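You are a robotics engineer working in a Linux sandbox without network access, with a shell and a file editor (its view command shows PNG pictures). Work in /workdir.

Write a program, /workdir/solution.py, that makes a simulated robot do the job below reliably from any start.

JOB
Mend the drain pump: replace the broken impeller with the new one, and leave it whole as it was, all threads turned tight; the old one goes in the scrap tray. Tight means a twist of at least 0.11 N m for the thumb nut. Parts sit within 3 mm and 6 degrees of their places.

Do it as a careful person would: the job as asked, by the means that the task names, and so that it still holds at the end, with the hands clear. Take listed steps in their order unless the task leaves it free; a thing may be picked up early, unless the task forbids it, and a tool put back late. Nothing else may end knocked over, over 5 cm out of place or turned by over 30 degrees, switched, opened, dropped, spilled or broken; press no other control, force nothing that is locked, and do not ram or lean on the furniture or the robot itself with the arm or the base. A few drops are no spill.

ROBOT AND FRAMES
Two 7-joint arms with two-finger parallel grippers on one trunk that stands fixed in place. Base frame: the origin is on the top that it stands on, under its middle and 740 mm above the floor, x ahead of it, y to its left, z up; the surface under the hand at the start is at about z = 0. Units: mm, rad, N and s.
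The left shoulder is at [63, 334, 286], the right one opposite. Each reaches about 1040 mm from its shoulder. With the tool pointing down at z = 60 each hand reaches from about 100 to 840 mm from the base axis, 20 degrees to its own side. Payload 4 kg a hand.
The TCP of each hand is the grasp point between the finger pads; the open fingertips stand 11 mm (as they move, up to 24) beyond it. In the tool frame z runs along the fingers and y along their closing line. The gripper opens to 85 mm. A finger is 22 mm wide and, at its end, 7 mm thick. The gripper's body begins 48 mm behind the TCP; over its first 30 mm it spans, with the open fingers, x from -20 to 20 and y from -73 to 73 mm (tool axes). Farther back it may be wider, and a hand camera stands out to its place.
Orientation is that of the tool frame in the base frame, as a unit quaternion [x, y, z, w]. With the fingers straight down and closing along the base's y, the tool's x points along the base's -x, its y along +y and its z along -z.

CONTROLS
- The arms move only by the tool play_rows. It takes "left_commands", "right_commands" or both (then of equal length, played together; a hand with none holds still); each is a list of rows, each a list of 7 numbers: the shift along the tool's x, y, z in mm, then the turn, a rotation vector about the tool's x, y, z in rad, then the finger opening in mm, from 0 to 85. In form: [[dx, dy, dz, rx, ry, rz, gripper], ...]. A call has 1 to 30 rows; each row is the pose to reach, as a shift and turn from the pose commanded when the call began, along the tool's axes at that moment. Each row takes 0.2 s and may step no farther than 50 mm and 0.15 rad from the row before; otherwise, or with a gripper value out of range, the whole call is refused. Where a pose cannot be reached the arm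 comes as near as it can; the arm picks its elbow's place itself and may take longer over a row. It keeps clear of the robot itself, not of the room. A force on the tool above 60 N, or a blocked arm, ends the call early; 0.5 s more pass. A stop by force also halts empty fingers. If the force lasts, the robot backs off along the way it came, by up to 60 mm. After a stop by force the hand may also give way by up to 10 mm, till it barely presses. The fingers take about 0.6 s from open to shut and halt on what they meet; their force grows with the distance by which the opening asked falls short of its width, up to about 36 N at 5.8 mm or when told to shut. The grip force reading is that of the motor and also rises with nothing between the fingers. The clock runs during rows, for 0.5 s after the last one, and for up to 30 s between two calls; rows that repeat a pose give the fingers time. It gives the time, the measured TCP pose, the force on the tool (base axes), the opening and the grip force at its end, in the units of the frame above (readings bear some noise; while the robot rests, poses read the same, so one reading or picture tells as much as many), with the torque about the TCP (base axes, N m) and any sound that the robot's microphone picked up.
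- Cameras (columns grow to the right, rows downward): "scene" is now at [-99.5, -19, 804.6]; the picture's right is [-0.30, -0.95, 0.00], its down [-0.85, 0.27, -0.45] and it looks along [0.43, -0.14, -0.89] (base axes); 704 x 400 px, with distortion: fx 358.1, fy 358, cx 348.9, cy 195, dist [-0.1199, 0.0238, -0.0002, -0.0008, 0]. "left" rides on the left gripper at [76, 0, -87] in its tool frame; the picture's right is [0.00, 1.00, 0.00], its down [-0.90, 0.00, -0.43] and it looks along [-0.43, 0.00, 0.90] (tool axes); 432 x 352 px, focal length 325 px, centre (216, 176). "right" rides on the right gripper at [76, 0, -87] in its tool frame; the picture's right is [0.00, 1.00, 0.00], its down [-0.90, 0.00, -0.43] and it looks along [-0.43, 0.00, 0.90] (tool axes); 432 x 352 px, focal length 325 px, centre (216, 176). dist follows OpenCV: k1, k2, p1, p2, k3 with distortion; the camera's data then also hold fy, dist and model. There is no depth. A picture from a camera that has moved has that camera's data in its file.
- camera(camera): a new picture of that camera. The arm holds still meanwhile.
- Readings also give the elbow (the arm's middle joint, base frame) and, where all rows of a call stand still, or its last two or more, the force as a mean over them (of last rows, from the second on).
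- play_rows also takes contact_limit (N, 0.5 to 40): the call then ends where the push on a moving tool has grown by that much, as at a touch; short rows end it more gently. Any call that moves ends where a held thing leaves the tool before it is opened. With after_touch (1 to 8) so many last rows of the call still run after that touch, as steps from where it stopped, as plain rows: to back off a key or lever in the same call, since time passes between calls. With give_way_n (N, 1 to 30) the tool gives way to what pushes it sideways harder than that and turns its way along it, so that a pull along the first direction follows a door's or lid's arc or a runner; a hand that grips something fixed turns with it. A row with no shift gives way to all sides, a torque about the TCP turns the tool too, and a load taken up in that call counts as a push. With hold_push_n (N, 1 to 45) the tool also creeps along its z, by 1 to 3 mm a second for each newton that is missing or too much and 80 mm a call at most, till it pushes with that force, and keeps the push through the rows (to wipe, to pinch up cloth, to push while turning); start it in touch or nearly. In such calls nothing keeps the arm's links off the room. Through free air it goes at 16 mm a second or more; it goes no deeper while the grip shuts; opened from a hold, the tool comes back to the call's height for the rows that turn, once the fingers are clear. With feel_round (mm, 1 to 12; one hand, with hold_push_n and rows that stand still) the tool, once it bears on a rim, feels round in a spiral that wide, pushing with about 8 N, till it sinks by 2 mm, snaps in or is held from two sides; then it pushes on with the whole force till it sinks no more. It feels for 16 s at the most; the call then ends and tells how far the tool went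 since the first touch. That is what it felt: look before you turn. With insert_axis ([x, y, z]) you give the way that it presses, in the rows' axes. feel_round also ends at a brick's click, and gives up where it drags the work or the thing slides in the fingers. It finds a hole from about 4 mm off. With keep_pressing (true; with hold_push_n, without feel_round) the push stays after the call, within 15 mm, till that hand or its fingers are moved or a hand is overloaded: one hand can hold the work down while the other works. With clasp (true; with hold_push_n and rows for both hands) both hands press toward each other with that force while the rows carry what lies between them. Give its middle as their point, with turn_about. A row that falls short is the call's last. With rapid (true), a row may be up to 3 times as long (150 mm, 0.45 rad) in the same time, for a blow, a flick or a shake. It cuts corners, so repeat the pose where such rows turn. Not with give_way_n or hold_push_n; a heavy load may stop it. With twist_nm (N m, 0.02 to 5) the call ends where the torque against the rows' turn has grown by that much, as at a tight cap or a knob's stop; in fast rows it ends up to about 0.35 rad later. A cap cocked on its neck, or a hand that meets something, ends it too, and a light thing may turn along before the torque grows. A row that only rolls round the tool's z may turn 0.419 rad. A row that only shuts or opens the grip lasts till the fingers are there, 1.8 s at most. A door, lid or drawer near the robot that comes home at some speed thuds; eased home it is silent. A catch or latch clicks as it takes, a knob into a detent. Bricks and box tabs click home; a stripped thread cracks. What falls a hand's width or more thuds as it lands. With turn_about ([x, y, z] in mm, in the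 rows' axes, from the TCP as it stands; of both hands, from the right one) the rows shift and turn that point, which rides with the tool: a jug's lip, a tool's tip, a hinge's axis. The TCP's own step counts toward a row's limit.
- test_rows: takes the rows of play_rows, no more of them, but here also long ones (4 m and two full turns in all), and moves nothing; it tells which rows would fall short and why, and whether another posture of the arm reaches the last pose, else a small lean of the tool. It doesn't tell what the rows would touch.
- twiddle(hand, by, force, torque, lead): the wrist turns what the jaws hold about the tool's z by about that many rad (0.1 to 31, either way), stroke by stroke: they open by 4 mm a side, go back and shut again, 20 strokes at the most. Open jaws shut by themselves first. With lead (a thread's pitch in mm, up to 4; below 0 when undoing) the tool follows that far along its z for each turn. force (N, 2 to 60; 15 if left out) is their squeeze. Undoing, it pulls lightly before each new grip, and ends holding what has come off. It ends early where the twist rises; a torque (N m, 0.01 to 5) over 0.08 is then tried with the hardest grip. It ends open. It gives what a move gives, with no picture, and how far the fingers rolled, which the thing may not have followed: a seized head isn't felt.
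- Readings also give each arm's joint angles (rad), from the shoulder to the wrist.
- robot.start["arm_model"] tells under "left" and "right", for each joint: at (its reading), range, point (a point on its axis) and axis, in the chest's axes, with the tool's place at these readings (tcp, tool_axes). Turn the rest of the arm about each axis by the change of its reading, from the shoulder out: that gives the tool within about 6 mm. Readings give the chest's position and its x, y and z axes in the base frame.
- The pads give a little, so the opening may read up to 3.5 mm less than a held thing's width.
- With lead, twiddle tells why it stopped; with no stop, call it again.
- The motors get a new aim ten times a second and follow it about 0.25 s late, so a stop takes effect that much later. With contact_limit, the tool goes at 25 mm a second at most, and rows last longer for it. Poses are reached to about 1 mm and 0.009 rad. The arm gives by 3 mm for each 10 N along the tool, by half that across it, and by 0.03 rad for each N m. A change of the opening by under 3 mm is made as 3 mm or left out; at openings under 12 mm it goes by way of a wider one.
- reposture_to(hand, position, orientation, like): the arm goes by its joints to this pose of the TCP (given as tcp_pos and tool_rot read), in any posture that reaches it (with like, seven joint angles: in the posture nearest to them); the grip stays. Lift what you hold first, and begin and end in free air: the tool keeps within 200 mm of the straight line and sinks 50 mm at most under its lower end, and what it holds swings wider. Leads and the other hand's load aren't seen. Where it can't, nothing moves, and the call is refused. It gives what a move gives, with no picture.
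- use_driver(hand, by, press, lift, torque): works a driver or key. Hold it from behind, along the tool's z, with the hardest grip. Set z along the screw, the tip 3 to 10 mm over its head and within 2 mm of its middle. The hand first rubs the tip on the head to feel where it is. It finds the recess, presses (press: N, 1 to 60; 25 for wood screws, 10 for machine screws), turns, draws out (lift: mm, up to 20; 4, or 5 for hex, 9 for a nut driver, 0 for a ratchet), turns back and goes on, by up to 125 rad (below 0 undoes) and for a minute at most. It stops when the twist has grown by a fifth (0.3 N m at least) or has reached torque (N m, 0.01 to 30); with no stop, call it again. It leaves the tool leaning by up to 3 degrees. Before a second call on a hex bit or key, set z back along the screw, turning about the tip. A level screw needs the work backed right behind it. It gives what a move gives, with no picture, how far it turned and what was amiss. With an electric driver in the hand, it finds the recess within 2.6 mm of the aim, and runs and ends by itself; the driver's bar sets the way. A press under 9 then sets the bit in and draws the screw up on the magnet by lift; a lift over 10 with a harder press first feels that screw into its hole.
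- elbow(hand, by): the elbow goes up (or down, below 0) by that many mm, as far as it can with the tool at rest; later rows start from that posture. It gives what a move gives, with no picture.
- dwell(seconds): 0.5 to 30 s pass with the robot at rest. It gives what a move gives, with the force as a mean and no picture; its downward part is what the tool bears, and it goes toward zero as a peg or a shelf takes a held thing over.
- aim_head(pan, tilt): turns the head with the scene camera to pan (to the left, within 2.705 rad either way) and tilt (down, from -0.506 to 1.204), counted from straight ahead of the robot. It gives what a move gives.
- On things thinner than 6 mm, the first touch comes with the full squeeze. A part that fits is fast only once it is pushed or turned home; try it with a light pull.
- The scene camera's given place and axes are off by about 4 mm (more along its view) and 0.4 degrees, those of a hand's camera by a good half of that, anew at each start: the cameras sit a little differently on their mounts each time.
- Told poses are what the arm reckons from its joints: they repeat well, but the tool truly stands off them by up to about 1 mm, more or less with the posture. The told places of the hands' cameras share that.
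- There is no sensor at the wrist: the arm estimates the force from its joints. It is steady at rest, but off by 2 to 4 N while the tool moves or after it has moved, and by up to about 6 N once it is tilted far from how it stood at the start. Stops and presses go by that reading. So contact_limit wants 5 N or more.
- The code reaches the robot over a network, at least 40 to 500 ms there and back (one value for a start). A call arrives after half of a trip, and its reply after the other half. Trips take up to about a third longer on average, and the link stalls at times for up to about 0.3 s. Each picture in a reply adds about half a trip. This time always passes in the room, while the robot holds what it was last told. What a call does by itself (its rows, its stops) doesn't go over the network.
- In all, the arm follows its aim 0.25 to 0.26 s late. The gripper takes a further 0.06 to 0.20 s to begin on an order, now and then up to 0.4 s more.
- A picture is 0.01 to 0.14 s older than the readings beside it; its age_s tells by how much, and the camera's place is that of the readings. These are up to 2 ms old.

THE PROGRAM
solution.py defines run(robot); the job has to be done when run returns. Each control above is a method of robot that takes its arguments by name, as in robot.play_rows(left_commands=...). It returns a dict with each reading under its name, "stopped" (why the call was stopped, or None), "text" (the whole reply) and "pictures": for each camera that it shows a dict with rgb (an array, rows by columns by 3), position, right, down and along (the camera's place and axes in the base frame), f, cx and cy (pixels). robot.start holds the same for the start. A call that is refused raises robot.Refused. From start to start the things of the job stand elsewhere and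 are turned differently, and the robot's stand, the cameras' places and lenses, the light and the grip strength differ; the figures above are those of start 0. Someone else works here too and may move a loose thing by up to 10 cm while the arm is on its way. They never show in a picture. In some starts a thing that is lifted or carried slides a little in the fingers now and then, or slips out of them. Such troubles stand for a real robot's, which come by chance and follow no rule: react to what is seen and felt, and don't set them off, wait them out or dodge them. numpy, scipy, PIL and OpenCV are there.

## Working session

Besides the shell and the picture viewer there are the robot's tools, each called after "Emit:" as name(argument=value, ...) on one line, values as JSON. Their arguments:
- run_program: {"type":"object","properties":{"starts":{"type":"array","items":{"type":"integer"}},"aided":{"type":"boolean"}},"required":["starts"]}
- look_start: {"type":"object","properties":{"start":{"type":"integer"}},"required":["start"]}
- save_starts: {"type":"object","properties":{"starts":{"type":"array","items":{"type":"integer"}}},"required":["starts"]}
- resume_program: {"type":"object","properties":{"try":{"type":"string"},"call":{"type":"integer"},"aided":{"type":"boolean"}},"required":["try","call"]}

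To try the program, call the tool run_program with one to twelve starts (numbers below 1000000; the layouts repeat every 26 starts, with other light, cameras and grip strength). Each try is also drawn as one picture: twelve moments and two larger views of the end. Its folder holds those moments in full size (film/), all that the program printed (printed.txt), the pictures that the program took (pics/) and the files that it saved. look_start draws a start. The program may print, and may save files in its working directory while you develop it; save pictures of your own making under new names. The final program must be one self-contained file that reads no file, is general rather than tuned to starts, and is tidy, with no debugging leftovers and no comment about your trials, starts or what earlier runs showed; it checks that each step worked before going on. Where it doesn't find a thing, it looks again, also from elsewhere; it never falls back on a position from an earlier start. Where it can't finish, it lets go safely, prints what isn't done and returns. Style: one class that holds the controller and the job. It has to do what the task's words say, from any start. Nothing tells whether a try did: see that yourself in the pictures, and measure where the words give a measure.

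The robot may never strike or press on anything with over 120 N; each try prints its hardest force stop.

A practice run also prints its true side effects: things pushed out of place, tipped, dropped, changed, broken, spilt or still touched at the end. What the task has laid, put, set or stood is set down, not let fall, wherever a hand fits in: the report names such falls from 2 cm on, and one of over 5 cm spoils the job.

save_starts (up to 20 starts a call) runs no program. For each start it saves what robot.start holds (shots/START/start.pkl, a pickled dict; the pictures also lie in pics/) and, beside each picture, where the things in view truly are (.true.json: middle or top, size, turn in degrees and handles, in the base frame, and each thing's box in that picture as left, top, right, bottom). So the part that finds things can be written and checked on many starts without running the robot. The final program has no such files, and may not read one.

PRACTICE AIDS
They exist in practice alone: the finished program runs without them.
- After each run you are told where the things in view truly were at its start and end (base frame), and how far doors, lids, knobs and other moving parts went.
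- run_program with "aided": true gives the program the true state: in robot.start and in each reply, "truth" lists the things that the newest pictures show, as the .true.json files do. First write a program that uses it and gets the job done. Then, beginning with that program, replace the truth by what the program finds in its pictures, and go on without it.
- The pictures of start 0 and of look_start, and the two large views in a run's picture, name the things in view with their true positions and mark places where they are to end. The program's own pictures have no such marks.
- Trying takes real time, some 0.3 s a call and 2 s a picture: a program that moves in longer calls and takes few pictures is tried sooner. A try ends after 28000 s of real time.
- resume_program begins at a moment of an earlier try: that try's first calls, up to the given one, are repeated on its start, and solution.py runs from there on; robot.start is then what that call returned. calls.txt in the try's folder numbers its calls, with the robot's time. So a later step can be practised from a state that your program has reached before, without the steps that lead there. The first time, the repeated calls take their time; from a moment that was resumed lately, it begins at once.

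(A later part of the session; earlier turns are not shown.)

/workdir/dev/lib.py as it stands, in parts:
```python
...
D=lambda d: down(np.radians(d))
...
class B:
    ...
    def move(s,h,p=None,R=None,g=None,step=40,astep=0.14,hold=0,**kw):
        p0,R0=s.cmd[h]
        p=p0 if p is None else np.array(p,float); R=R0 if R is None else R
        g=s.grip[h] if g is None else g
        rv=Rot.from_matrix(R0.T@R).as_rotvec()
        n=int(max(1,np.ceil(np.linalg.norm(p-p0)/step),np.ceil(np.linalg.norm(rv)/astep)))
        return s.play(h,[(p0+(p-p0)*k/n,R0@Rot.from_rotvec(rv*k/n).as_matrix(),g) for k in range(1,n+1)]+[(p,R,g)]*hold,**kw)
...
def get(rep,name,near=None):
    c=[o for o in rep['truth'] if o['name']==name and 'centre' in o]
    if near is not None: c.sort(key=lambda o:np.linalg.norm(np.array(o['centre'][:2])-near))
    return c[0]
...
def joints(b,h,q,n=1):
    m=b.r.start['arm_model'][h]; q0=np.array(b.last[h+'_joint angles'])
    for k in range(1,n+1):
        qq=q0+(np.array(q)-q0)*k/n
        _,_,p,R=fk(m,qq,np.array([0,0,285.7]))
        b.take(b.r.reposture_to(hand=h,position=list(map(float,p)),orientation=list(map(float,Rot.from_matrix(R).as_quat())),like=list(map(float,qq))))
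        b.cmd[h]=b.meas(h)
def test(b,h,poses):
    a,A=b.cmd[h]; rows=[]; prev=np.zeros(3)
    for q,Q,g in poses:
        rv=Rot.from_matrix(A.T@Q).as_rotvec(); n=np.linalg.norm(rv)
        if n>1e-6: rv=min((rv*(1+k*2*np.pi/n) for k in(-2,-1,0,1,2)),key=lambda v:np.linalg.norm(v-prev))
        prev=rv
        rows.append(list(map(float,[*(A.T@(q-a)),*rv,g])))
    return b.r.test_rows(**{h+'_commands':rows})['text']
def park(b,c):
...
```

Emit:
run_program(starts=[0,1,2,3,7,8,11,13,20,17,10,12], aided=true)

```text
start 0: the program ran to its end; ended at 24 s after 34 calls; force stops 0; side effects: none; picture: runs/007_start0/film.png
truly, at the start (base frame, mm): new impeller middle [271.0, -99.0, 11.0], turned -113.0 degrees; pump chamber middle [160.0, -200.0, 76.0], turned -90.0 degrees; inlet cover middle [175.0, -200.0, 108.0], turned -90.0 degrees; thumb nut middle [210.0, -200.0, 104.0], turned -90.0 degrees; thumb nut middle [139.0, -155.0, 104.0], turned -90.0 degrees; thumb nut middle [139.0, -245.0, 104.0], turned -90.0 degrees; scrap tray top [183.0, 92.0, 4.0], turned -98.0 degrees; leaflet middle [461.0, -259.0, 133.0], turned -94.0 degrees
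truly, at the end (base frame, mm): new impeller middle [271.0, -99.0, 11.0], turned -113.0 degrees; pump chamber middle [160.0, -200.0, 76.0], turned -90.0 degrees; inlet cover middle [175.0, -200.0, 108.0], turned -90.0 degrees; thumb nut middle [210.0, -200.0, 104.0], turned -90.0 degrees; thumb nut middle [139.0, -155.0, 104.0], turned -90.0 degrees; thumb nut middle [139.0, -245.0, 104.0], turned -90.0 degrees; broken impeller middle [160.0, -200.0, 74.0], turned -90.0 degrees; scrap tray top [183.0, 92.0, 4.0], turned -98.0 degrees; pump motor middle [160.0, -200.0, 55.0], turned -90.0 degrees; leaflet middle [461.0, -259.0, 133.0], turned -94.0 degrees; scrap tray middle [183.0, 92.0, 13.0], turned -98.0 degrees
parked t 7.3 real 10 p [ 158.7 -198.2  986. ] d [0. 0. 0.] yaw 150.2 F [-0.5, 0.3, 0.7] M [-0.25, 0.57, 0.19] w 85.3 0.1 q7 -2.375  []
[0.874, -0.555, 0.023, 0.81, -0.065, 1.194, -2.375]
over t 14.2 real 18 p [ 160.2 -200.   200. ] d [0.2 0.  0. ] yaw 100.9 F [1.3, 2.1, 0.8] M [-0.42, 0.06, 0.11] w 85.3 0.1 q7 0.051  []
[1.438, 0.63, 0.103, 1.321, -0.068, 1.197, 0.051] [98.0, 85.1, 624.9]
elbow t 15.0 real 20 p [ 160.1 -199.9  200. ] d [0.1 0.1 0. ] yaw 100.7 F [1.3, 2.1, 0.4] M [-0.41, 0.08, 0.11] w 85.3 0.0 q7 0.054  ['left hand out of reach, approached as far as the arm can: row 1']
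[1.438, 0.63, 0.103, 1.319, -0.068, 1.199, 0.054] [98.0, 85.1, 624.9]
[50, 0] 198 123 1 ok
[50, 0] 198 123 -1 ok
[50, 0] 198 160 1 ok
[50, 0] 198 160 -1 ok
[-21, 45] 192 123 1 ok
[-21, 45] 192 123 -1 ok
[-21, 45] 192 160 1 ok
[-21, 45] 192 160 -1 ok
[-21, -45] 116 123 1 ([0, 10, 20, 30, 40, 50, 60, 70, 80, 90, 100, 110, 120, 130, 140, 150, 160], 'the arm would meet the other arm')
[-21, -45] 116 123 -1 ([0, -10, -20, -30, -40, -50, -60, -70, -80, -90, -100, -110, -120, -130, -140, -150, -160], 'the arm would meet the other arm')
[-21, -45] 116 160 1 ([0, 10, 20, 30, 40, 50, 60, 70, 80, 90, 100, 110, 120, 130, 140, 150, 160], 'the arm would meet the other arm')
[-21, -45] 116 160 -1 ([0, -10, -20, -30, -40, -50, -60, -70, -80, -90, -100, -110, -120, -130, -140, -150, -160], 'the arm would meet the other arm')
[0, 0] 164 123 1 ok
[0, 0] 164 123 -1 ok
[0, 0] 164 160 1 ok
[0, 0] 164 160 -1 ok
 t 24.2 real 39 p [ 159.3 -200.2  184.8] d [-0.7 -0.2 -0.2] yaw 30.6 F [0.5, 0.9, 0.5] M [-0.16, 0.06, 0.1] w 85.3 0.2 q7 1.117  []

start 1: the program ran to its end; ended at 39 s after 34 calls; force stops 0; side effects: none; picture: runs/007_start1/film.png
truly, at the start (base frame, mm): new impeller middle [52.0, 138.0, 11.0], turned 135.0 degrees; pump chamber middle [184.0, 241.0, 76.0], turned -135.0 degrees; inlet cover middle [194.0, 230.0, 108.0], turned -135.0 degrees; thumb nut middle [219.0, 205.0, 104.0], turned -135.0 degrees; thumb nut middle [201.0, 287.0, 104.0], turned -135.0 degrees; thumb nut middle [137.0, 223.0, 104.0], turned -135.0 degrees; scrap tray top [303.0, 440.0, 4.0], turned -161.0 degrees; leaflet middle [376.0, 100.0, 133.0], turned -144.0 degrees; scrap tray middle [303.0, 440.0, 13.0], turned -161.0 degrees; pump motor middle [184.0, 240.0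, 55.0], turned -135.0 degrees
truly, at the end (base frame, mm): new impeller middle [52.0, 138.0, 11.0], turned 135.0 degrees; pump chamber middle [184.0, 241.0, 76.0], turned -135.0 degrees; inlet cover middle [194.0, 230.0, 108.0], turned -135.0 degrees; thumb nut middle [219.0, 205.0, 104.0], turned -135.0 degrees; thumb nut middle [201.0, 287.0, 104.0], turned -135.0 degrees; thumb nut middle [137.0, 223.0, 104.0], turned -135.0 degrees; broken impeller middle [184.0, 240.0, 74.0], turned -135.0 degrees; pump motor middle [184.0, 240.0, 55.0], turned -135.0 degrees; leaflet middle [376.0, 100.0, 133.0], turned -144.0 degrees; scrap tray middle [303.0, 440.0, 13.0], turned -161.0 degrees
parked t 8.8 real 13 p [193.1 232.2 986. ] d [0. 0. 0.] yaw -132.5 F [-2.4, -0.2, -3.7] M [-0.16, -0.39, 0.02] w 85.3 0.1 q7 -2.36  []
[0.648, -0.553, -0.016, 0.808, 0.042, 1.194, -2.36]
over t 18.1 real 26 p [184.3 241.1 199.8] d [ 0.3  0.1 -0.2] yaw -102.3 F [-3.5, -0.1, -0.4] M [-0.08, -0.51, 0.18] w 85.3 0.0 q7 0.152  []
[1.515, 0.749, 0.333, 1.121, -0.234, 1.311, 0.152] [82.1, -43.0, 592.9]
elbow t 19.3 real 28 p [184.4 241.2 200.3] d [0.4 0.2 0.3] yaw -102.2 F [-3.2, 0.3, -0.7] M [-0.16, -0.48, 0.18] w 85.3 0.1 q7 0.155  ['right hand out of reach, approached as far as the arm can: row 1']
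[1.513, 0.747, 0.332, 1.121, -0.232, 1.311, 0.155] [82.1, -43.0, 592.9]
[50, 0] 202 123 1 ok
[50, 0] 202 123 -1 ok
[50, 0] 202 160 1 ok
[50, 0] 202 160 -1 ok
[-21, 45] 147 123 1 ([90, 100, 110, 120, 130, 140, 150, 160], 'the arm would meet the other arm')
[-21, 45] 147 123 -1 ok
[-21, 45] 147 160 1 ([60, 70, 80, 90, 100, 110, 120, 130, 140, 150, 160], 'the arm would meet the other arm')
[-21, 45] 147 160 -1 ok
[-21, -45] 131 123 1 ([20, 30, 40, 50, 60, 70, 80, 90, 100, 110, 120, 130, 140, 150, 160], 'the arm would meet the other arm')
[-21, -45] 131 123 -1 ok
[-21, -45] 131 160 1 ([20, 30, 40, 50, 60, 70, 80, 90, 100, 110, 120, 130, 140, 150, 160], 'the arm would meet the other arm')
[-21, -45] 131 160 -1 ok
[0, 0] 153 123 1 ok
[0, 0] 153 123 -1 ok
[0, 0] 153 160 1 ok
[0, 0] 153 160 -1 ok
 t 38.2 real 55 p [183.4 241.1 185.2] d [-0.6  0.1  0.2] yaw -172.3 F [-3.3, -0.3, -0.8] M [0.01, -0.5, 0.27] w 85.3 0.0 q7 -0.939  []

start 2: the program ran to its end; ended at 25 s after 34 calls; force stops 0; side effects: none; picture: runs/007_start2/film.png
truly, at the start (base frame, mm): new impeller middle [336.0, -411.0, 11.0], turned -131.0 degrees; pump chamber middle [184.0, -241.0, 76.0], turned -45.0 degrees; inlet cover middle [194.0, -230.0, 108.0], turned -45.0 degrees; thumb nut middle [219.0, -205.0, 104.0], turned -45.0 degrees; thumb nut middle [137.0, -223.0, 104.0], turned -45.0 degrees; thumb nut middle [201.0, -287.0, 104.0], turned -45.0 degrees; scrap tray top [68.0, -115.0, 4.0], turned -79.0 degrees; leaflet middle [398.0, -12.0, 133.0], turned -44.0 degrees; pump motor middle [184.0, -240.0, 55.0], turned -45.0 degrees
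truly, at the end (base frame, mm): pump chamber middle [184.0, -241.0, 76.0], turned -45.0 degrees; inlet cover middle [194.0, -230.0, 108.0], turned -45.0 degrees; thumb nut middle [219.0, -205.0, 104.0], turned -45.0 degrees; thumb nut middle [137.0, -223.0, 104.0], turned -45.0 degrees; thumb nut middle [201.0, -287.0, 104.0], turned -45.0 degrees; broken impeller middle [184.0, -240.0, 74.0], turned -45.0 degrees; scrap tray top [68.0, -115.0, 4.0], turned -79.0 degrees; pump motor middle [184.0, -240.0, 55.0], turned -45.0 degrees; scrap tray middle [68.0, -115.0, 13.0], turned -79.0 degrees; leaflet middle [398.0, -12.0, 133.0], turned -44.0 degrees
parked t 7.4 real 10 p [ 194.  -231.8  985.9] d [0. 0. 0.] yaw 136.4 F [1.4, -0.2, -0.8] M [0.07, 0.37, 0.29] w 85.3 0.1 q7 -2.56  []
[0.581, -0.552, 0.019, 0.806, -0.059, 1.196, -2.56]
over t 14.3 real 18 p [ 183.4 -240.4  200.5] d [-0.6  0.6  0.5] yaw 102.3 F [-0.8, -0.4, 0.7] M [-0.01, -0.09, 0.18] w 85.3 0.1 q7 0.145  []
[1.517, 0.742, 0.33, 1.129, -0.225, 1.302, 0.145] [80.9, 44.8, 594.0]
elbow t 15.2 real 19 p [ 183.5 -240.5  200. ] d [-0.5  0.5  0. ] yaw 102.2 F [-0.8, -0.5, 0.3] M [0.04, -0.08, 0.18] w 85.3 0.0 q7 0.148  ['left hand out of reach, approached as far as the arm can: row 1']
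[1.517, 0.744, 0.328, 1.131, -0.225, 1.302, 0.148] [80.9, 44.8, 594.0]
[50, 0] 202 123 1 ok
[50, 0] 202 123 -1 ok
[50, 0] 202 160 1 ok
[50, 0] 202 160 -1 ok
[-21, 45] 131 123 1 ok
[-21, 45] 131 123 -1 ([-10, -20, -30, -40, -50, -60, -70, -80, -90, -100, -110, -120, -130, -140, -150, -160], 'the arm would meet the other arm')
[-21, 45] 131 160 1 ok
[-21, 45] 131 160 -1 ([-20, -30, -40, -50, -60, -70, -80, -90, -100, -110, -120, -130, -140, -150, -160], 'the arm would meet the other arm')
[-21, -45] 147 123 1 ok
[-21, -45] 147 123 -1 ([-80, -90, -100, -110, -120, -130, -140, -150, -160], 'the arm would meet the other arm')
[-21, -45] 147 160 1 ok
[-21, -45] 147 160 -1 ([-60, -70, -80, -90, -100, -110, -120, -130, -140, -150, -160], 'the arm would meet the other arm')
[0, 0] 153 123 1 ok
[0, 0] 153 123 -1 ok
[0, 0] 153 160 1 ok
[0, 0] 153 160 -1 ok
 t 24.5 real 36 p [ 183.9 -240.9  185.3] d [-0.1  0.1  0.3] yaw 32.2 F [-1.4, -0.2, 0.0] M [0.08, -0.19, 0.17] w 85.3 0.0 q7 1.241  []

start 3: the program ran to its end; ended at 27 s after 34 calls; force stops 0; side effects: none; picture: runs/007_start3/film.png
truly, at the start (base frame, mm): new impeller middle [6.0, -242.0, 11.0], turned 15.0 degrees; pump chamber middle [160.0, -100.0, 76.0], turned -90.0 degrees; inlet cover middle [174.0, -100.0, 108.0], turned -90.0 degrees; thumb nut middle [210.0, -100.0, 104.0], turned -90.0 degrees; thumb nut middle [139.0, -55.0, 104.0], turned -90.0 degrees; thumb nut middle [139.0, -145.0, 104.0], turned -90.0 degrees; scrap tray top [5.0, 134.0, 4.0], turned -67.0 degrees; leaflet middle [415.0, -221.0, 133.0], turned -102.0 degrees
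truly, at the end (base frame, mm): new impeller middle [6.0, -242.0, 11.0], turned 15.0 degrees; pump chamber middle [160.0, -100.0, 76.0], turned -90.0 degrees; inlet cover middle [174.0, -100.0, 108.0], turned -90.0 degrees; thumb nut middle [210.0, -100.0, 104.0], turned -90.0 degrees; thumb nut middle [139.0, -55.0, 104.0], turned -90.0 degrees; thumb nut middle [139.0, -145.0, 104.0], turned -90.0 degrees; broken impeller middle [160.0, -100.0, 74.0], turned -90.0 degrees; scrap tray top [5.0, 134.0, 4.0], turned -67.0 degrees; pump motor middle [160.0, -100.0, 55.0], turned -90.0 degrees; leaflet middle [415.0, -221.0, 133.0], turned -102.0 degrees; scrap tray middle [5.0, 134.0, 13.0], turned -67.0 degrees
parked t 8.4 real 13 p [ 124.6 -178.4  986.5] d [0. 0. 0.] yaw 166.5 F [-0.5, -3.4, -4.4] M [0.22, -0.28, 0.16] w 85.1 0.1 q7 -2.512  []
[1.119, -0.548, 0.026, 0.796, -0.07, 1.206, -2.512]
over t 15.9 real 24 p [160.5 -99.7 199.4] d [ 0.5  0.3 -0.6] yaw 103.1 F [1.4, 1.0, 1.3] M [-0.08, 0.2, 0.14] w 85.1 0.0 q7 -0.017  []
[1.318, 0.422, -0.035, 1.686, 0.021, 1.035, -0.017] [108.1, 165.0, 670.1]
elbow t 16.8 real 26 p [160.3 -99.7 199.9] d [ 0.3  0.3 -0.1] yaw 102.9 F [1.7, 0.9, 1.0] M [-0.07, 0.23, 0.13] w 85.1 0.2 q7 -0.014  ['left hand out of reach, approached as far as the arm can: row 1']
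[1.316, 0.421, -0.035, 1.686, 0.023, 1.035, -0.014] [108.1, 165.0, 670.1]
[50, 0] 275 123 1 ok
[50, 0] 275 123 -1 ok
[50, 0] 275 160 1 ok
[50, 0] 275 160 -1 ok
[-21, 45] 286 123 1 ok
[-21, 45] 286 123 -1 ok
[-21, 45] 286 160 1 ok
[-21, 45] 286 160 -1 ok
[-21, -45] 201 123 1 ok
[-21, -45] 201 123 -1 ok
[-21, -45] 201 160 1 ok
[-21, -45] 201 160 -1 ok
[0, 0] 251 123 1 ok
[0, 0] 251 123 -1 ok
[0, 0] 251 160 1 ok
[0, 0] 251 160 -1 ok
 t 27.0 real 44 p [159.7 -99.7 184.8] d [-0.3  0.3 -0.2] yaw 33.0 F [0.9, 1.5, -0.7] M [-0.09, 0.08, 0.15] w 85.1 0.2 q7 1.07  []

start 7: the program ran to its end; ended at 33 s after 34 calls; force stops 0; side effects: none; picture: runs/007_start7/film.png
truly, at the start (base frame, mm): new impeller middle [22.0, 151.0, 11.0], turned -27.0 degrees; pump chamber middle [160.0, 0.0, 76.0], turned -90.0 degrees; inlet cover middle [174.0, 0.0, 108.0], turned -90.0 degrees; thumb nut middle [210.0, 0.0, 104.0], turned -90.0 degrees; thumb nut middle [139.0, 45.0, 104.0], turned -90.0 degrees; thumb nut middle [139.0, -45.0, 104.0], turned -90.0 degrees; scrap tray top [124.0, 174.0, 4.0], turned -84.0 degrees; leaflet middle [502.0, 67.0, 133.0], turned -90.0 degrees; pump motor middle [160.0, 0.0, 55.0], turned -90.0 degrees; scrap tray middle [124.0, 174.0, 13.0], turned -84.0 degrees
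truly, at the end (base frame, mm): new impeller middle [22.0, 151.0, 11.0], turned -27.0 degrees; pump chamber middle [160.0, 0.0, 76.0], turned -90.0 degrees; inlet cover middle [174.0, 0.0, 108.0], turned -90.0 degrees; thumb nut middle [210.0, 0.0, 104.0], turned -90.0 degrees; thumb nut middle [139.0, 45.0, 104.0], turned -90.0 degrees; thumb nut middle [139.0, -45.0, 104.0], turned -90.0 degrees; broken impeller middle [160.0, 0.0, 74.0], turned -90.0 degrees; scrap tray top [124.0, 174.0, 4.0], turned -84.0 degrees; pump motor middle [160.0, 0.0, 55.0], turned -90.0 degrees; scrap tray middle [124.0, 174.0, 13.0], turned -84.0 degrees; leaflet middle [502.0, 67.0, 133.0], turned -90.0 degrees
parked t 8.8 real 11 p [106.5 171.8 986.4] d [0. 0. 0.] yaw -177.7 F [2.0, -0.9, -0.3] M [0.17, -0.37, -0.43] w 85.2 0.1 q7 -2.672  []
[1.232, -0.553, 0.024, 0.806, -0.07, 1.196, -2.672]
over t 17.0 real 21 p [160.3   0.1 200.1] d [0.3 0.1 0.1] yaw -107.1 F [1.1, -1.3, 0.4] M [0.1, 0.01, 0.13] w 85.2 0.1 q7 0.049  []
[1.395, 0.222, 0.148, 1.988, -0.042, 0.939, 0.049] [82.1, -239.0, 695.9]
elbow t 18.1 real 22 p [160.2   0.1 200.6] d [0.2 0.1 0.6] yaw -106.8 F [1.2, -1.1, 0.4] M [0.08, 0.04, 0.14] w 85.2 0.1 q7 0.052  ['right hand out of reach, approached as far as the arm can: row 1']
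[1.393, 0.218, 0.148, 1.988, -0.042, 0.939, 0.052] [82.2, -239.9, 695.9]
[50, 0] 362 123 1 ok
[50, 0] 362 123 -1 ok
[50, 0] 362 160 1 ok
[50, 0] 362 160 -1 ok
[-21, 45] 296 123 1 ok
[-21, 45] 296 123 -1 ok
[-21, 45] 296 160 1 ok
[-21, 45] 296 160 -1 ok
[-21, -45] 383 123 1 ok
[-21, -45] 383 123 -1 ok
[-21, -45] 383 160 1 ok
[-21, -45] 383 160 -1 ok
[0, 0] 345 123 1 ok
[0, 0] 345 123 -1 ok
[0, 0] 345 160 1 ok
[0, 0] 345 160 -1 ok
 t 32.2 real 40 p [160.1  -0.4 185.6] d [ 0.1 -0.4  0.6] yaw -176.9 F [-0.5, -0.6, 0.8] M [-0.05, -0.3, 0.24] w 85.2 0.0 q7 -1.084  []

start 8: the program ran to its end; ended at 25 s after 34 calls; force stops 0; side effects: none; picture: runs/007_start8/film.png
truly, at the start (base frame, mm): new impeller middle [144.0, 55.0, 11.0], turned 129.0 degrees; pump chamber middle [160.0, 200.0, 76.0], turned -90.0 degrees; inlet cover middle [174.0, 200.0, 108.0], turned -90.0 degrees; thumb nut middle [210.0, 200.0, 104.0], turned -90.0 degrees; thumb nut middle [139.0, 245.0, 104.0], turned -90.0 degrees; thumb nut middle [139.0, 155.0, 104.0], turned -90.0 degrees; leaflet middle [464.0, 173.0, 133.0], turned -73.0 degrees; pump motor middle [160.0, 200.0, 55.0], turned -90.0 degrees; scrap tray middle [206.0, 479.0, 13.0], turned -112.0 degrees
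truly, at the end (base frame, mm): new impeller middle [144.0, 55.0, 11.0], turned 129.0 degrees; pump chamber middle [160.0, 200.0, 76.0], turned -90.0 degrees; inlet cover middle [174.0, 200.0, 108.0], turned -90.0 degrees; thumb nut middle [210.0, 200.0, 104.0], turned -90.0 degrees; thumb nut middle [139.0, 245.0, 104.0], turned -90.0 degrees; thumb nut middle [139.0, 155.0, 104.0], turned -90.0 degrees; broken impeller middle [160.0, 200.0, 74.0], turned -90.0 degrees; pump motor middle [160.0, 200.0, 55.0], turned -90.0 degrees; leaflet middle [464.0, 173.0, 133.0], turned -73.0 degrees; scrap tray middle [206.0, 479.0, 13.0], turned -112.0 degrees
parked t 7.1 real 11 p [160.  198.7 986.6] d [0. 0. 0.] yaw -155.1 F [-1.0, -4.0, 1.6] M [-0.42, -0.32, 0.44] w 85.2 0.1 q7 -2.615  []
[0.881, -0.552, 0.023, 0.805, -0.058, 1.196, -2.615]
over t 13.7 real 21 p [160.3 199.4 200.2] d [ 0.3 -0.6  0.2] yaw -100.9 F [0.1, -0.1, 0.5] M [0.15, 0.15, -0.14] w 85.2 0.1 q7 0.145  []
[1.553, 0.635, 0.305, 1.332, -0.192, 1.206, 0.145] [70.0, -79.0, 623.0]
elbow t 14.6 real 22 p [160.2 199.6 200.1] d [ 0.2 -0.4  0.1] yaw -100.9 F [0.3, 0.0, 0.1] M [0.16, 0.16, -0.12] w 85.2 0.1 q7 0.145  ['right hand out of reach, approached as far as the arm can: row 1']
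[1.553, 0.635, 0.305, 1.33, -0.192, 1.206, 0.145] [70.0, -79.0, 623.0]
[50, 0] 198 123 1 ok
[50, 0] 198 123 -1 ok
[50, 0] 198 160 1 ok
[50, 0] 198 160 -1 ok
[-21, 45] 116 123 1 ([0, 10, 20, 30, 40, 50, 60, 70, 80, 90, 100, 110, 120, 130, 140, 150, 160], 'the arm would meet the other arm')
[-21, 45] 116 123 -1 ([0, -10, -20, -30, -40, -50, -60, -70, -80, -90, -100, -110, -120, -130, -140, -150, -160], 'the arm would meet the other arm')
[-21, 45] 116 160 1 ([0, 10, 20, 30, 40, 50, 60, 70, 80, 90, 100, 110, 120, 130, 140, 150, 160], 'the arm would meet the other arm')
[-21, 45] 116 160 -1 ([0, -10, -20, -30, -40, -50, -60, -70, -80, -90, -100, -110, -120, -130, -140, -150, -160], 'the arm would meet the other arm')
[-21, -45] 192 123 1 ok
[-21, -45] 192 123 -1 ok
[-21, -45] 192 160 1 ok
[-21, -45] 192 160 -1 ok
[0, 0] 164 123 1 ok
[0, 0] 164 123 -1 ok
[0, 0] 164 160 1 ok
[0, 0] 164 160 -1 ok
 t 24.6 real 42 p [160.2 199.9 183.8] d [ 0.2 -0.1 -1.2] yaw -171.1 F [-0.5, 0.4, -0.2] M [0.14, -0.14, -0.16] w 85.2 0.1 q7 -0.93  []

start 11: the program ran to its end; ended at 26 s after 34 calls; force stops 0; side effects: none; picture: runs/007_start11/film.png
truly, at the start (base frame, mm): new impeller middle [-1.0, 209.0, 11.0], turned 62.0 degrees; pump chamber middle [113.0, 170.0, 76.0], turned -135.0 degrees; inlet cover middle [123.0, 159.0, 108.0], turned -135.0 degrees; thumb nut middle [149.0, 134.0, 104.0], turned -135.0 degrees; thumb nut middle [130.0, 217.0, 104.0], turned -135.0 degrees; thumb nut middle [66.0, 153.0, 104.0], turned -135.0 degrees; scrap tray top [298.0, 389.0, 4.0], turned -107.0 degrees; leaflet middle [369.0, 75.0, 133.0], turned -147.0 degrees; scrap tray middle [298.0, 389.0, 13.0], turned -107.0 degrees; pump motor middle [113.0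, 170.0, 55.0], turned -135.0 degrees
truly, at the end (base frame, mm): new impeller middle [-1.0, 209.0, 11.0], turned 62.0 degrees; pump chamber middle [113.0, 170.0, 76.0], turned -135.0 degrees; inlet cover middle [123.0, 159.0, 108.0], turned -135.0 degrees; thumb nut middle [149.0, 134.0, 104.0], turned -135.0 degrees; thumb nut middle [130.0, 217.0, 104.0], turned -135.0 degrees; thumb nut middle [66.0, 153.0, 104.0], turned -135.0 degrees; broken impeller middle [113.0, 170.0, 74.0], turned -135.0 degrees; scrap tray top [298.0, 389.0, 4.0], turned -107.0 degrees; pump motor middle [113.0, 170.0, 55.0], turned -135.0 degrees; leaflet middle [369.0, 75.0, 133.0], turned -147.0 degrees; scrap tray middle [298.0, 389.0, 13.0], turned -107.0 degrees
parked t 8.4 real 13 p [110.6 173.6 986.5] d [0. 0. 0.] yaw -172.1 F [0.6, -1.7, -1.9] M [-0.28, 0.29, -0.36] w 85.2 0.0 q7 -2.522  []
[1.204, -0.553, 0.031, 0.803, -0.079, 1.201, -2.522]
over t 14.8 real 23 p [112.5 170.2 199.9] d [-0.5  0.2 -0.1] yaw -96.2 F [0.8, -0.4, -0.3] M [0.09, 0.13, 0.02] w 85.2 0.0 q7 0.129  []
[1.635, 0.552, 0.274, 1.478, -0.154, 1.131, 0.129] [51.0, -108.0, 643.0]
elbow t 15.7 real 24 p [113.  169.4 199.9] d [ 0.  -0.6 -0.1] yaw -96.0 F [-0.3, -0.3, -0.2] M [0.04, 0.02, 0.02] w 85.2 0.0 q7 0.133  ['right hand out of reach, approached as far as the arm can: row 1']
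[1.634, 0.548, 0.274, 1.482, -0.154, 1.129, 0.133] [52.0, -109.0, 643.8]
[50, 0] 214 123 1 ok
[50, 0] 214 123 -1 ok
[50, 0] 214 160 1 ok
[50, 0] 214 160 -1 ok
[-21, 45] 133 123 1 ([0, 10, 20, 30, 40, 50, 60, 70, 80, 90, 100, 110, 120, 130, 140, 150, 160], 'the arm would meet the other arm')
[-21, 45] 133 123 -1 ([0, -10, -20, -30, -40, -50], 'the arm would meet the other arm')
[-21, 45] 133 160 1 ([0, 10, 20, 30, 40, 50, 60, 70, 80, 90, 100, 110, 120, 130, 140, 150, 160], 'the arm would meet the other arm')
[-21, 45] 133 160 -1 ([0, -10], 'the arm would meet the other arm')
[-21, -45] 177 123 1 ok
[-21, -45] 177 123 -1 ok
[-21, -45] 177 160 1 ok
[-21, -45] 177 160 -1 ok
[0, 0] 169 123 1 ok
[0, 0] 169 123 -1 ok
[0, 0] 169 160 1 ok
[0, 0] 169 160 -1 ok
 t 25.9 real 44 p [113.2 169.4 184.3] d [ 0.2 -0.6 -0.7] yaw -166.0 F [-0.6, -1.7, 1.0] M [0.26, 0.07, -0.06] w 85.2 0.1 q7 -0.923  []

start 13: the program ran to its end; ended at 36 s after 34 calls; force stops 0; side effects: none; picture: runs/007_start13/film.png
truly, at the start (base frame, mm): new impeller middle [104.0, 168.0, 11.0], turned -165.0 degrees; pump chamber middle [90.0, -150.0, 76.0], turned 90.0 degrees; inlet cover middle [76.0, -150.0, 108.0], turned 90.0 degrees; thumb nut middle [40.0, -150.0, 104.0], turned 90.0 degrees; thumb nut middle [111.0, -195.0, 104.0], turned 90.0 degrees; thumb nut middle [111.0, -105.0, 104.0], turned 90.0 degrees; scrap tray top [239.0, -333.0, 4.0], turned 122.0 degrees; scrap tray middle [239.0, -333.0, 13.0], turned 122.0 degrees
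truly, at the end (base frame, mm): new impeller middle [104.0, 168.0, 11.0], turned -165.0 degrees; pump chamber middle [90.0, -150.0, 76.0], turned 90.0 degrees; inlet cover middle [76.0, -150.0, 108.0], turned 90.0 degrees; thumb nut middle [40.0, -150.0, 104.0], turned 90.0 degrees; thumb nut middle [111.0, -195.0, 104.0], turned 90.0 degrees; thumb nut middle [111.0, -105.0, 104.0], turned 90.0 degrees; broken impeller middle [90.0, -150.0, 74.0], turned 90.0 degrees; scrap tray top [239.0, -333.0, 4.0], turned 122.0 degrees; pump motor middle [90.0, -150.0, 55.0], turned 90.0 degrees; leaflet middle [-191.0, -190.0, 133.0], turned 84.0 degrees; scrap tray middle [239.0, -333.0, 13.0], turned 122.0 degrees
parked t 10.7 real 15 p [  86.3 -166.8  985.8] d [0. 0. 0.] yaw 179.5 F [-2.6, 2.6, 0.7] M [0.17, 0.24, -0.35] w 85.3 0.1 q7 -2.45  []
[1.361, -0.555, 0.028, 0.81, -0.075, 1.194, -2.45]
over t 19.2 real 28 p [  89.8 -149.7  200. ] d [-0.2  0.3  0. ] yaw 93.6 F [-0.3, 0.5, 0.3] M [-0.14, 0.07, -0.05] w 85.3 0.1 q7 -0.058  []
[1.41, 0.508, -0.143, 1.548, 0.073, 1.093, -0.058] [97.8, 129.9, 654.0]
elbow t 20.4 real 30 p [  89.9 -149.5  199.9] d [-0.1  0.5 -0.1] yaw 93.2 F [-0.6, 0.4, 0.4] M [-0.14, 0.05, -0.06] w 85.3 0.1 q7 -0.056  ['left hand out of reach, approached as far as the arm can: row 1']
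[1.41, 0.508, -0.143, 1.548, 0.073, 1.091, -0.056] [97.8, 129.9, 654.0]
[50, 0] 181 123 1 ok
[50, 0] 181 123 -1 ok
[50, 0] 181 160 1 ok
[50, 0] 181 160 -1 ok
[-21, 45] 144 123 1 ([0, 10, 20, 30, 40, 50], 'the arm would meet the other arm')
[-21, 45] 144 123 -1 ([0, -10, -20, -30, -40, -50, -60, -70, -80, -90, -100, -110, -120, -130, -140, -150, -160], 'the arm would meet the other arm')
[-21, 45] 144 160 1 ([0, 10, 20, 30], 'the arm would meet the other arm')
[-21, 45] 144 160 -1 ([0, -10, -20, -30, -40, -50, -60, -70, -80, -90, -100, -110, -120, -130, -140, -150, -160], 'the arm would meet the other arm')
[-21, -45] 231 123 1 ok
[-21, -45] 231 123 -1 ok
[-21, -45] 231 160 1 ok
[-21, -45] 231 160 -1 ok
[0, 0] 182 123 1 ok
[0, 0] 182 123 -1 ok
[0, 0] 182 160 1 ok
[0, 0] 182 160 -1 ok
 t 35.2 real 51 p [  90.4 -149.4  185. ] d [0.4 0.6 0. ] yaw 23.7 F [-0.8, -0.9, -1.3] M [0.12, -0.05, -0.06] w 85.3 0.1 q7 0.995  []

start 20: the program ran to its end; ended at 31 s after 34 calls; force stops 0; side effects: none; picture: runs/007_start20/film.png
truly, at the start (base frame, mm): new impeller middle [243.0, 328.0, 11.0], turned 114.0 degrees; pump chamber middle [90.0, 150.0, 76.0], turned 90.0 degrees; inlet cover middle [76.0, 150.0, 108.0], turned 90.0 degrees; thumb nut middle [40.0, 150.0, 104.0], turned 90.0 degrees; thumb nut middle [111.0, 105.0, 104.0], turned 90.0 degrees; thumb nut middle [111.0, 195.0, 104.0], turned 90.0 degrees; broken impeller middle [90.0, 150.0, 74.0], turned 90.0 degrees; scrap tray top [172.0, -115.0, 4.0], turned 120.0 degrees; scrap tray middle [172.0, -115.0, 13.0], turned 120.0 degrees; pump motor middle [90.0, 150.0, 55.0], turned 90.0 degrees
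truly, at the end (base frame, mm): new impeller middle [243.0, 328.0, 11.0], turned 114.0 degrees; pump chamber middle [90.0, 150.0, 76.0], turned 90.0 degrees; inlet cover middle [76.0, 150.0, 108.0], turned 90.0 degrees; thumb nut middle [40.0, 150.0, 104.0], turned 90.0 degrees; thumb nut middle [111.0, 105.0, 104.0], turned 90.0 degrees; thumb nut middle [111.0, 195.0, 104.0], turned 90.0 degrees; broken impeller middle [90.0, 150.0, 74.0], turned 90.0 degrees; scrap tray top [172.0, -115.0, 4.0], turned 120.0 degrees; pump motor middle [90.0, 150.0, 55.0], turned 90.0 degrees; leaflet middle [-184.0, 186.0, 133.0], turned 82.0 degrees; scrap tray middle [172.0, -115.0, 13.0], turned 120.0 degrees
parked t 9.3 real 11 p [ 86.2 167.5 986.7] d [0. 0. 0.] yaw -177.4 F [-1.7, -2.2, -0.8] M [-0.01, -0.13, 0.03] w 85.2 0.1 q7 -2.354  []
[1.363, -0.546, 0.023, 0.789, -0.065, 1.213, -2.354]
over t 16.9 real 19 p [ 90.1 149.8 199.7] d [ 0.1 -0.2 -0.3] yaw -93.5 F [2.5, -1.6, 2.7] M [0.07, 0.3, 0.12] w 85.2 0.1 q7 0.204  []
[1.77, 0.52, 0.412, 1.557, -0.225, 1.117, 0.204] [24.0, -121.9, 650.1]
elbow t 17.9 real 21 p [ 90.2 149.7 200.1] d [ 0.2 -0.3  0.1] yaw -93.3 F [2.7, -1.8, 3.2] M [0.1, 0.32, 0.14] w 85.2 0.0 q7 0.206  ['right hand out of reach, approached as far as the arm can: row 1']
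[1.77, 0.518, 0.41, 1.557, -0.225, 1.117, 0.206] [24.0, -121.9, 650.1]
[50, 0] 181 123 1 ok
[50, 0] 181 123 -1 ok
[50, 0] 181 160 1 ok
[50, 0] 181 160 -1 ok
[-21, 45] 231 123 1 ok
[-21, 45] 231 123 -1 ok
[-21, 45] 231 160 1 ok
[-21, 45] 231 160 -1 ok
[-21, -45] 144 123 1 ([0, 10, 20, 30, 40, 50, 60, 70, 80, 90, 100, 110, 120, 130, 140, 150, 160], 'the arm would meet the other arm')
[-21, -45] 144 123 -1 ([0, -10, -20, -30, -40, -50, -60], 'the arm would meet the other arm')
[-21, -45] 144 160 1 ([0, 10, 20, 30, 40, 50, 60, 70, 80, 90, 100, 110, 120, 130, 140, 150, 160], 'the arm would meet the other arm')
[-21, -45] 144 160 -1 ([0, -10, -20, -30], 'the arm would meet the other arm')
[0, 0] 182 123 1 ok
[0, 0] 182 123 -1 ok
[0, 0] 182 160 1 ok
[0, 0] 182 160 -1 ok
 t 30.2 real 41 p [ 90.2 149.6 185. ] d [ 0.2 -0.4  0. ] yaw -163.7 F [1.6, 0.5, 2.0] M [-0.06, 0.03, 0.01] w 85.2 0.0 q7 -0.853  []

start 17: the program ran to its end; ended at 33 s after 34 calls; force stops 0; side effects: none; picture: runs/007_start17/film.png
truly, at the start (base frame, mm): new impeller middle [92.0, 148.0, 11.0], turned -80.0 degrees; pump chamber middle [184.0, 241.0, 76.0], turned -135.0 degrees; inlet cover middle [194.0, 230.0, 108.0], turned -135.0 degrees; thumb nut middle [219.0, 205.0, 104.0], turned -135.0 degrees; thumb nut middle [201.0, 287.0, 104.0], turned -135.0 degrees; thumb nut middle [137.0, 223.0, 104.0], turned -135.0 degrees; leaflet middle [428.0, 171.0, 133.0], turned -146.0 degrees; pump motor middle [184.0, 240.0, 55.0], turned -135.0 degrees; scrap tray middle [175.0, 451.0, 13.0], turned -116.0 degrees
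truly, at the end (base frame, mm): new impeller middle [92.0, 148.0, 11.0], turned -80.0 degrees; pump chamber middle [184.0, 241.0, 76.0], turned -135.0 degrees; inlet cover middle [194.0, 230.0, 108.0], turned -135.0 degrees; thumb nut middle [219.0, 205.0, 104.0], turned -135.0 degrees; thumb nut middle [201.0, 287.0, 104.0], turned -135.0 degrees; thumb nut middle [137.0, 223.0, 104.0], turned -135.0 degrees; broken impeller middle [184.0, 240.0, 74.0], turned -135.0 degrees; pump motor middle [184.0, 240.0, 55.0], turned -135.0 degrees; leaflet middle [428.0, 171.0, 133.0], turned -146.0 degrees; scrap tray middle [175.0, 451.0, 13.0], turned -116.0 degrees
parked t 8.8 real 13 p [193.8 233.  986.5] d [0. 0. 0.] yaw -133.8 F [1.5, 2.9, -1.1] M [-0.14, -0.4, -0.02] w 85.2 0.1 q7 -2.426  []
[0.595, -0.55, 0.019, 0.801, -0.049, 1.201, -2.426]
over t 16.4 real 25 p [184.1 240.9 200.6] d [ 0.1 -0.1  0.6] yaw -102.6 F [-1.1, 0.2, 1.2] M [0.01, -0.1, 0.1] w 85.2 0.0 q7 0.129  []
[1.504, 0.742, 0.302, 1.126, -0.204, 1.3, 0.129] [85.1, -44.9, 594.9]
elbow t 17.4 real 27 p [184.3 241.  199.8] d [ 0.3  0.  -0.2] yaw -102.4 F [-1.3, 0.2, 0.9] M [0.01, -0.11, 0.12] w 85.2 0.1 q7 0.131  ['right hand out of reach, approached as far as the arm can: row 1']
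[1.504, 0.742, 0.302, 1.127, -0.204, 1.299, 0.131] [85.1, -44.9, 594.9]
[50, 0] 202 123 1 ok
[50, 0] 202 123 -1 ok
[50, 0] 202 160 1 ok
[50, 0] 202 160 -1 ok
[-21, 45] 147 123 1 ([80, 90, 100, 110, 120, 130, 140, 150, 160], 'the arm would meet the other arm')
[-21, 45] 147 123 -1 ok
[-21, 45] 147 160 1 ([60, 70, 80, 90, 100, 110, 120, 130, 140, 150, 160], 'the arm would meet the other arm')
[-21, 45] 147 160 -1 ok
[-21, -45] 131 123 1 ([10, 20, 30, 40, 50, 60, 70, 80, 90, 100, 110, 120, 130, 140, 150, 160], 'the arm would meet the other arm')
[-21, -45] 131 123 -1 ok
[-21, -45] 131 160 1 ([20, 30, 40, 50, 60, 70, 80, 90, 100, 110, 120, 130, 140, 150, 160], 'the arm would meet the other arm')
[-21, -45] 131 160 -1 ok
[0, 0] 153 123 1 ok
[0, 0] 153 123 -1 ok
[0, 0] 153 160 1 ok
[0, 0] 153 160 -1 ok
 t 32.1 real 51 p [184.5 240.9 184.7] d [ 0.5 -0.1 -0.3] yaw -172.3 F [-1.3, -1.5, 0.0] M [0.33, -0.14, 0.18] w 85.2 0.1 q7 -0.944  []

start 10: the program ran to its end; ended at 27 s after 34 calls; force stops 0; side effects: none; picture: runs/007_start10/film.png
truly, at the start (base frame, mm): new impeller middle [-4.0, 156.0, 11.0], turned -130.0 degrees; pump chamber middle [184.0, 241.0, 76.0], turned -135.0 degrees; inlet cover middle [194.0, 230.0, 108.0], turned -135.0 degrees; thumb nut middle [219.0, 205.0, 104.0], turned -135.0 degrees; thumb nut middle [201.0, 287.0, 104.0], turned -135.0 degrees; thumb nut middle [137.0, 223.0, 104.0], turned -135.0 degrees; leaflet middle [439.0, 32.0, 133.0], turned -143.0 degrees; scrap tray middle [199.0, 509.0, 13.0], turned -136.0 degrees; pump motor middle [184.0, 240.0, 55.0], turned -135.0 degrees
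truly, at the end (base frame, mm): new impeller middle [-4.0, 156.0, 11.0], turned -130.0 degrees; pump chamber middle [184.0, 241.0, 76.0], turned -135.0 degrees; inlet cover middle [194.0, 230.0, 108.0], turned -135.0 degrees; thumb nut middle [219.0, 205.0, 104.0], turned -135.0 degrees; thumb nut middle [201.0, 287.0, 104.0], turned -135.0 degrees; thumb nut middle [137.0, 223.0, 104.0], turned -135.0 degrees; broken impeller middle [184.0, 240.0, 74.0], turned -135.0 degrees; pump motor middle [184.0, 240.0, 55.0], turned -135.0 degrees; scrap tray middle [199.0, 509.0, 13.0], turned -136.0 degrees; leaflet middle [439.0, 32.0, 133.0], turned -143.0 degrees
parked t 7.2 real 11 p [193.3 232.9 986.1] d [0. 0. 0.] yaw -132.6 F [-2.5, -0.4, -4.3] M [-0.03, -0.74, 0.03] w 85.2 0.0 q7 -2.344  []
[0.593, -0.55, 0.017, 0.798, -0.047, 1.204, -2.344]
over t 14.3 real 22 p [184.3 240.6 199.9] d [ 0.3 -0.4 -0.1] yaw -102.5 F [-0.5, -0.7, 1.3] M [0.11, -0.06, -0.01] w 85.2 0.0 q7 0.145  []
[1.511, 0.749, 0.326, 1.121, -0.227, 1.312, 0.145] [82.9, -43.1, 593.1]
elbow t 15.2 real 24 p [184.5 241.  199.5] d [ 0.5  0.  -0.5] yaw -102.3 F [-1.2, -1.3, 1.0] M [0.18, -0.19, 0.01] w 85.2 0.1 q7 0.148  ['right hand out of reach, approached as far as the arm can: row 1']
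[1.51, 0.749, 0.325, 1.119, -0.227, 1.312, 0.148] [83.0, -42.9, 591.8]
[50, 0] 202 123 1 ok
[50, 0] 202 123 -1 ok
[50, 0] 202 160 1 ok
[50, 0] 202 160 -1 ok
[-21, 45] 147 123 1 ([90, 100, 110, 120, 130, 140, 150, 160], 'the arm would meet the other arm')
[-21, 45] 147 123 -1 ok
[-21, 45] 147 160 1 ([60, 70, 80, 90, 100, 110, 120, 130, 140, 150, 160], 'the arm would meet the other arm')
[-21, 45] 147 160 -1 ok
[-21, -45] 131 123 1 ([10, 20, 30, 40, 50, 60, 70, 80, 90, 100, 110, 120, 130, 140, 150, 160], 'the arm would meet the other arm')
[-21, -45] 131 123 -1 ok
[-21, -45] 131 160 1 ([20, 30, 40, 50, 60, 70, 80, 90, 100, 110, 120, 130, 140, 150, 160], 'the arm would meet the other arm')
[-21, -45] 131 160 -1 ok
[0, 0] 153 123 1 ok
[0, 0] 153 123 -1 ok
[0, 0] 153 160 1 ok
[0, 0] 153 160 -1 ok
 t 26.7 real 48 p [184.  240.5 184.9] d [ 0.  -0.5 -0.1] yaw -172.5 F [-1.7, 0.0, 1.0] M [-0.02, -0.22, -0.02] w 85.2 0.0 q7 -0.951  []

start 12: the program ran to its end; ended at 25 s after 34 calls; force stops 0; side effects: none; picture: runs/007_start12/film.png
truly, at the start (base frame, mm): new impeller middle [-1.0, -495.0, 11.0], turned -75.0 degrees; pump chamber middle [160.0, -200.0, 76.0], turned -90.0 degrees; inlet cover middle [175.0, -200.0, 108.0], turned -90.0 degrees; thumb nut middle [210.0, -200.0, 104.0], turned -90.0 degrees; thumb nut middle [139.0, -155.0, 104.0], turned -90.0 degrees; thumb nut middle [139.0, -245.0, 104.0], turned -90.0 degrees; scrap tray top [133.0, 17.0, 4.0], turned -126.0 degrees; leaflet middle [352.0, -227.0, 133.0], turned -85.0 degrees
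truly, at the end (base frame, mm): new impeller middle [-1.0, -495.0, 11.0], turned -75.0 degrees; pump chamber middle [160.0, -200.0, 76.0], turned -90.0 degrees; inlet cover middle [175.0, -200.0, 108.0], turned -90.0 degrees; thumb nut middle [210.0, -200.0, 104.0], turned -90.0 degrees; thumb nut middle [139.0, -155.0, 104.0], turned -90.0 degrees; thumb nut middle [139.0, -245.0, 104.0], turned -90.0 degrees; broken impeller middle [160.0, -200.0, 74.0], turned -90.0 degrees; scrap tray top [133.0, 17.0, 4.0], turned -126.0 degrees; pump motor middle [160.0, -200.0, 55.0], turned -90.0 degrees; leaflet middle [352.0, -227.0, 133.0], turned -85.0 degrees; scrap tray middle [133.0, 17.0, 13.0], turned -126.0 degrees
parked t 7.8 real 11 p [ 159.5 -198.5  986.3] d [0. 0. 0.] yaw 149.6 F [0.6, 1.3, -2.4] M [-0.49, -0.12, -0.45] w 85.2 0.1 q7 -2.356  []
[0.876, -0.553, 0.019, 0.806, -0.058, 1.196, -2.356]
over t 14.5 real 21 p [ 160.  -200.1  200.2] d [ 0.  -0.1  0.2] yaw 100.9 F [0.3, -1.6, 2.0] M [0.29, -0.08, -0.18] w 85.2 0.1 q7 0.171  []
[1.59, 0.641, 0.368, 1.332, -0.229, 1.211, 0.171] [61.0, 76.0, 622.1]
elbow t 15.4 real 22 p [ 159.6 -200.2  200.6] d [-0.4 -0.2  0.6] yaw 100.9 F [1.0, -1.5, 2.2] M [0.3, 0.01, -0.24] w 85.2 0.1 q7 0.171  ['left hand out of reach, approached as far as the arm can: row 1']
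[1.592, 0.641, 0.368, 1.333, -0.227, 1.21, 0.171] [60.0, 77.0, 622.0]
[50, 0] 198 123 1 ok
[50, 0] 198 123 -1 ok
[50, 0] 198 160 1 ok
[50, 0] 198 160 -1 ok
[-21, 45] 192 123 1 ok
[-21, 45] 192 123 -1 ok
[-21, 45] 192 160 1 ok
[-21, 45] 192 160 -1 ok
[-21, -45] 116 123 1 ([0, 10, 20, 30, 40, 50, 60, 70, 80, 90, 100, 110, 120, 130, 140, 150, 160], 'the arm would meet the other arm')
[-21, -45] 116 123 -1 ([0, -10, -20, -30, -40, -50, -60, -70, -80, -90, -100, -110, -120, -130, -140, -150, -160], 'the arm would meet the other arm')
[-21, -45] 116 160 1 ([0, 10, 20, 30, 40, 50, 60, 70, 80, 90, 100, 110, 120, 130, 140, 150, 160], 'the arm would meet the other arm')
[-21, -45] 116 160 -1 ([0, -10, -20, -30, -40, -50, -60, -70, -80, -90, -100, -110, -120, -130, -140, -150, -160], 'the arm would meet the other arm')
[0, 0] 164 123 1 ok
[0, 0] 164 123 -1 ok
[0, 0] 164 160 1 ok
[0, 0] 164 160 -1 ok
 t 25.1 real 42 p [ 159.6 -200.   185.4] d [-0.4  0.   0.4] yaw 30.4 F [1.9, -1.7, 0.1] M [0.26, 0.17, -0.32] w 85.2 0.1 q7 1.248  []
```

```bash
cd /workdir; ls runs
```

```text
003_start0
004_start0
005_start0
005_start26
006_start26
007_start0
007_start1
007_start10
007_start11
007_start12
007_start13
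007_start17
007_start2
007_start20
007_start3
007_start7
007_start8
```

```bash
cd /workdir; cat >> dev/lib.py <<'EOF'
import builtins
def print(*a):
    with open('log.txt','a') as f: builtins.print(*a,file=f)
EOF
cat > dev/e6.py <<'EOF'
import re
def run(robot):
    b=B(robot); rep=robot.start
    m=get(rep,'pump chamber'); c=np.array(m['centre'][:2]); a=np.radians(m['yaw']+90)
    h,H=park(b,c)
    sg=1 if h=='left' else -1
    Hb=np.array([60,-330.*sg]); n=np.array([139,-245.*sg]); u=(n-Hb)/np.linalg.norm(n-Hb); dn=np.arctan2(u[1],u[0])
    d=np.degrees(np.arctan2(c[1]-330*sg,c[0]-60))
    b.z(h,330); b.move(h,[*c,330],D(sg*60)); b.move(h,[*(Hb+u*220),220],D(d+180)); b.move(h,R=D(d+180+sg*60),g=30)
    q7=b.last[H+'_joint angles'][6]
    for lean in (-0.55,-1.0):
      offs=(-30,0,20,40,60,90,120)
      for off in (offs if lean>-0.6 else offs[::-1]):
        try:
            joints(b,H,[dn*sg-np.radians(off),lean,0,0.25-lean,0,1.2,q7],2)
        except robot.Refused as e:
            print(off,lean,'refused',e); continue
        res=[]
        for camoff in (0,30,60,90,120,150):
            yaw=np.degrees(dn)+sg*camoff   # camera points at the base for camoff 0
            rr=[]
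            for z in (123,150):
                poses=[(np.array([*(Hb+u*220),220.]),D(yaw),30)]+[(np.array([*(Hb+u*(172-3*k)),z]),D(yaw),30) for k in range(29)]
                mm=re.search(r'short: row (\d+)',test(b,h,poses))
                rr.append(85 if not mm else 172-3*(int(mm.group(1))-2))
            res.append(rr)
        print('lean',lean,'off',off,res)
EOF
cat dev/lib.py dev/e6.py > solution.py
```

```text
(no output)
```

Emit:
run_program(starts=[0,8], aided=true)

```text
start 0: the program ran to its end; ended at 60 s after 179 calls; force stops 0; side effects: none; picture: runs/008_start0/film.png
truly, at the start (base frame, mm): new impeller middle [271.0, -99.0, 11.0], turned -113.0 degrees; pump chamber middle [160.0, -200.0, 76.0], turned -90.0 degrees; inlet cover middle [175.0, -200.0, 108.0], turned -90.0 degrees; thumb nut middle [210.0, -200.0, 104.0], turned -90.0 degrees; thumb nut middle [139.0, -155.0, 104.0], turned -90.0 degrees; thumb nut middle [139.0, -245.0, 104.0], turned -90.0 degrees; scrap tray top [183.0, 92.0, 4.0], turned -98.0 degrees; leaflet middle [461.0, -259.0, 133.0], turned -94.0 degrees
truly, at the end (base frame, mm): new impeller middle [271.0, -99.0, 11.0], turned -113.0 degrees; pump chamber middle [160.0, -200.0, 76.0], turned -90.0 degrees; inlet cover middle [175.0, -200.0, 108.0], turned -90.0 degrees; thumb nut middle [210.0, -200.0, 104.0], turned -90.0 degrees; thumb nut middle [139.0, -155.0, 104.0], turned -90.0 degrees; thumb nut middle [139.0, -245.0, 104.0], turned -90.0 degrees; scrap tray top [183.0, 92.0, 4.0], turned -98.0 degrees; pump motor middle [160.0, -200.0, 55.0], turned -90.0 degrees; leaflet middle [461.0, -259.0, 133.0], turned -94.0 degrees; scrap tray middle [183.0, 92.0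, 13.0], turned -98.0 degrees

start 8: the program ran to its end; ended at 66 s after 191 calls; force stops 0; side effects: none; picture: runs/008_start8/film.png
truly, at the start (base frame, mm): new impeller middle [144.0, 55.0, 11.0], turned 129.0 degrees; pump chamber middle [160.0, 200.0, 76.0], turned -90.0 degrees; inlet cover middle [174.0, 200.0, 108.0], turned -90.0 degrees; thumb nut middle [210.0, 200.0, 104.0], turned -90.0 degrees; thumb nut middle [139.0, 245.0, 104.0], turned -90.0 degrees; thumb nut middle [139.0, 155.0, 104.0], turned -90.0 degrees; leaflet middle [464.0, 173.0, 133.0], turned -73.0 degrees; pump motor middle [160.0, 200.0, 55.0], turned -90.0 degrees; scrap tray middle [206.0, 479.0, 13.0], turned -112.0 degrees
truly, at the end (base frame, mm): new impeller middle [144.0, 55.0, 11.0], turned 129.0 degrees; pump chamber middle [160.0, 200.0, 76.0], turned -90.0 degrees; inlet cover middle [174.0, 200.0, 108.0], turned -90.0 degrees; thumb nut middle [210.0, 200.0, 104.0], turned -90.0 degrees; thumb nut middle [139.0, 245.0, 104.0], turned -90.0 degrees; thumb nut middle [139.0, 155.0, 104.0], turned -90.0 degrees; pump motor middle [160.0, 200.0, 55.0], turned -90.0 degrees; leaflet middle [464.0, 173.0, 133.0], turned -73.0 degrees; scrap tray middle [206.0, 479.0, 13.0], turned -112.0 degrees
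```

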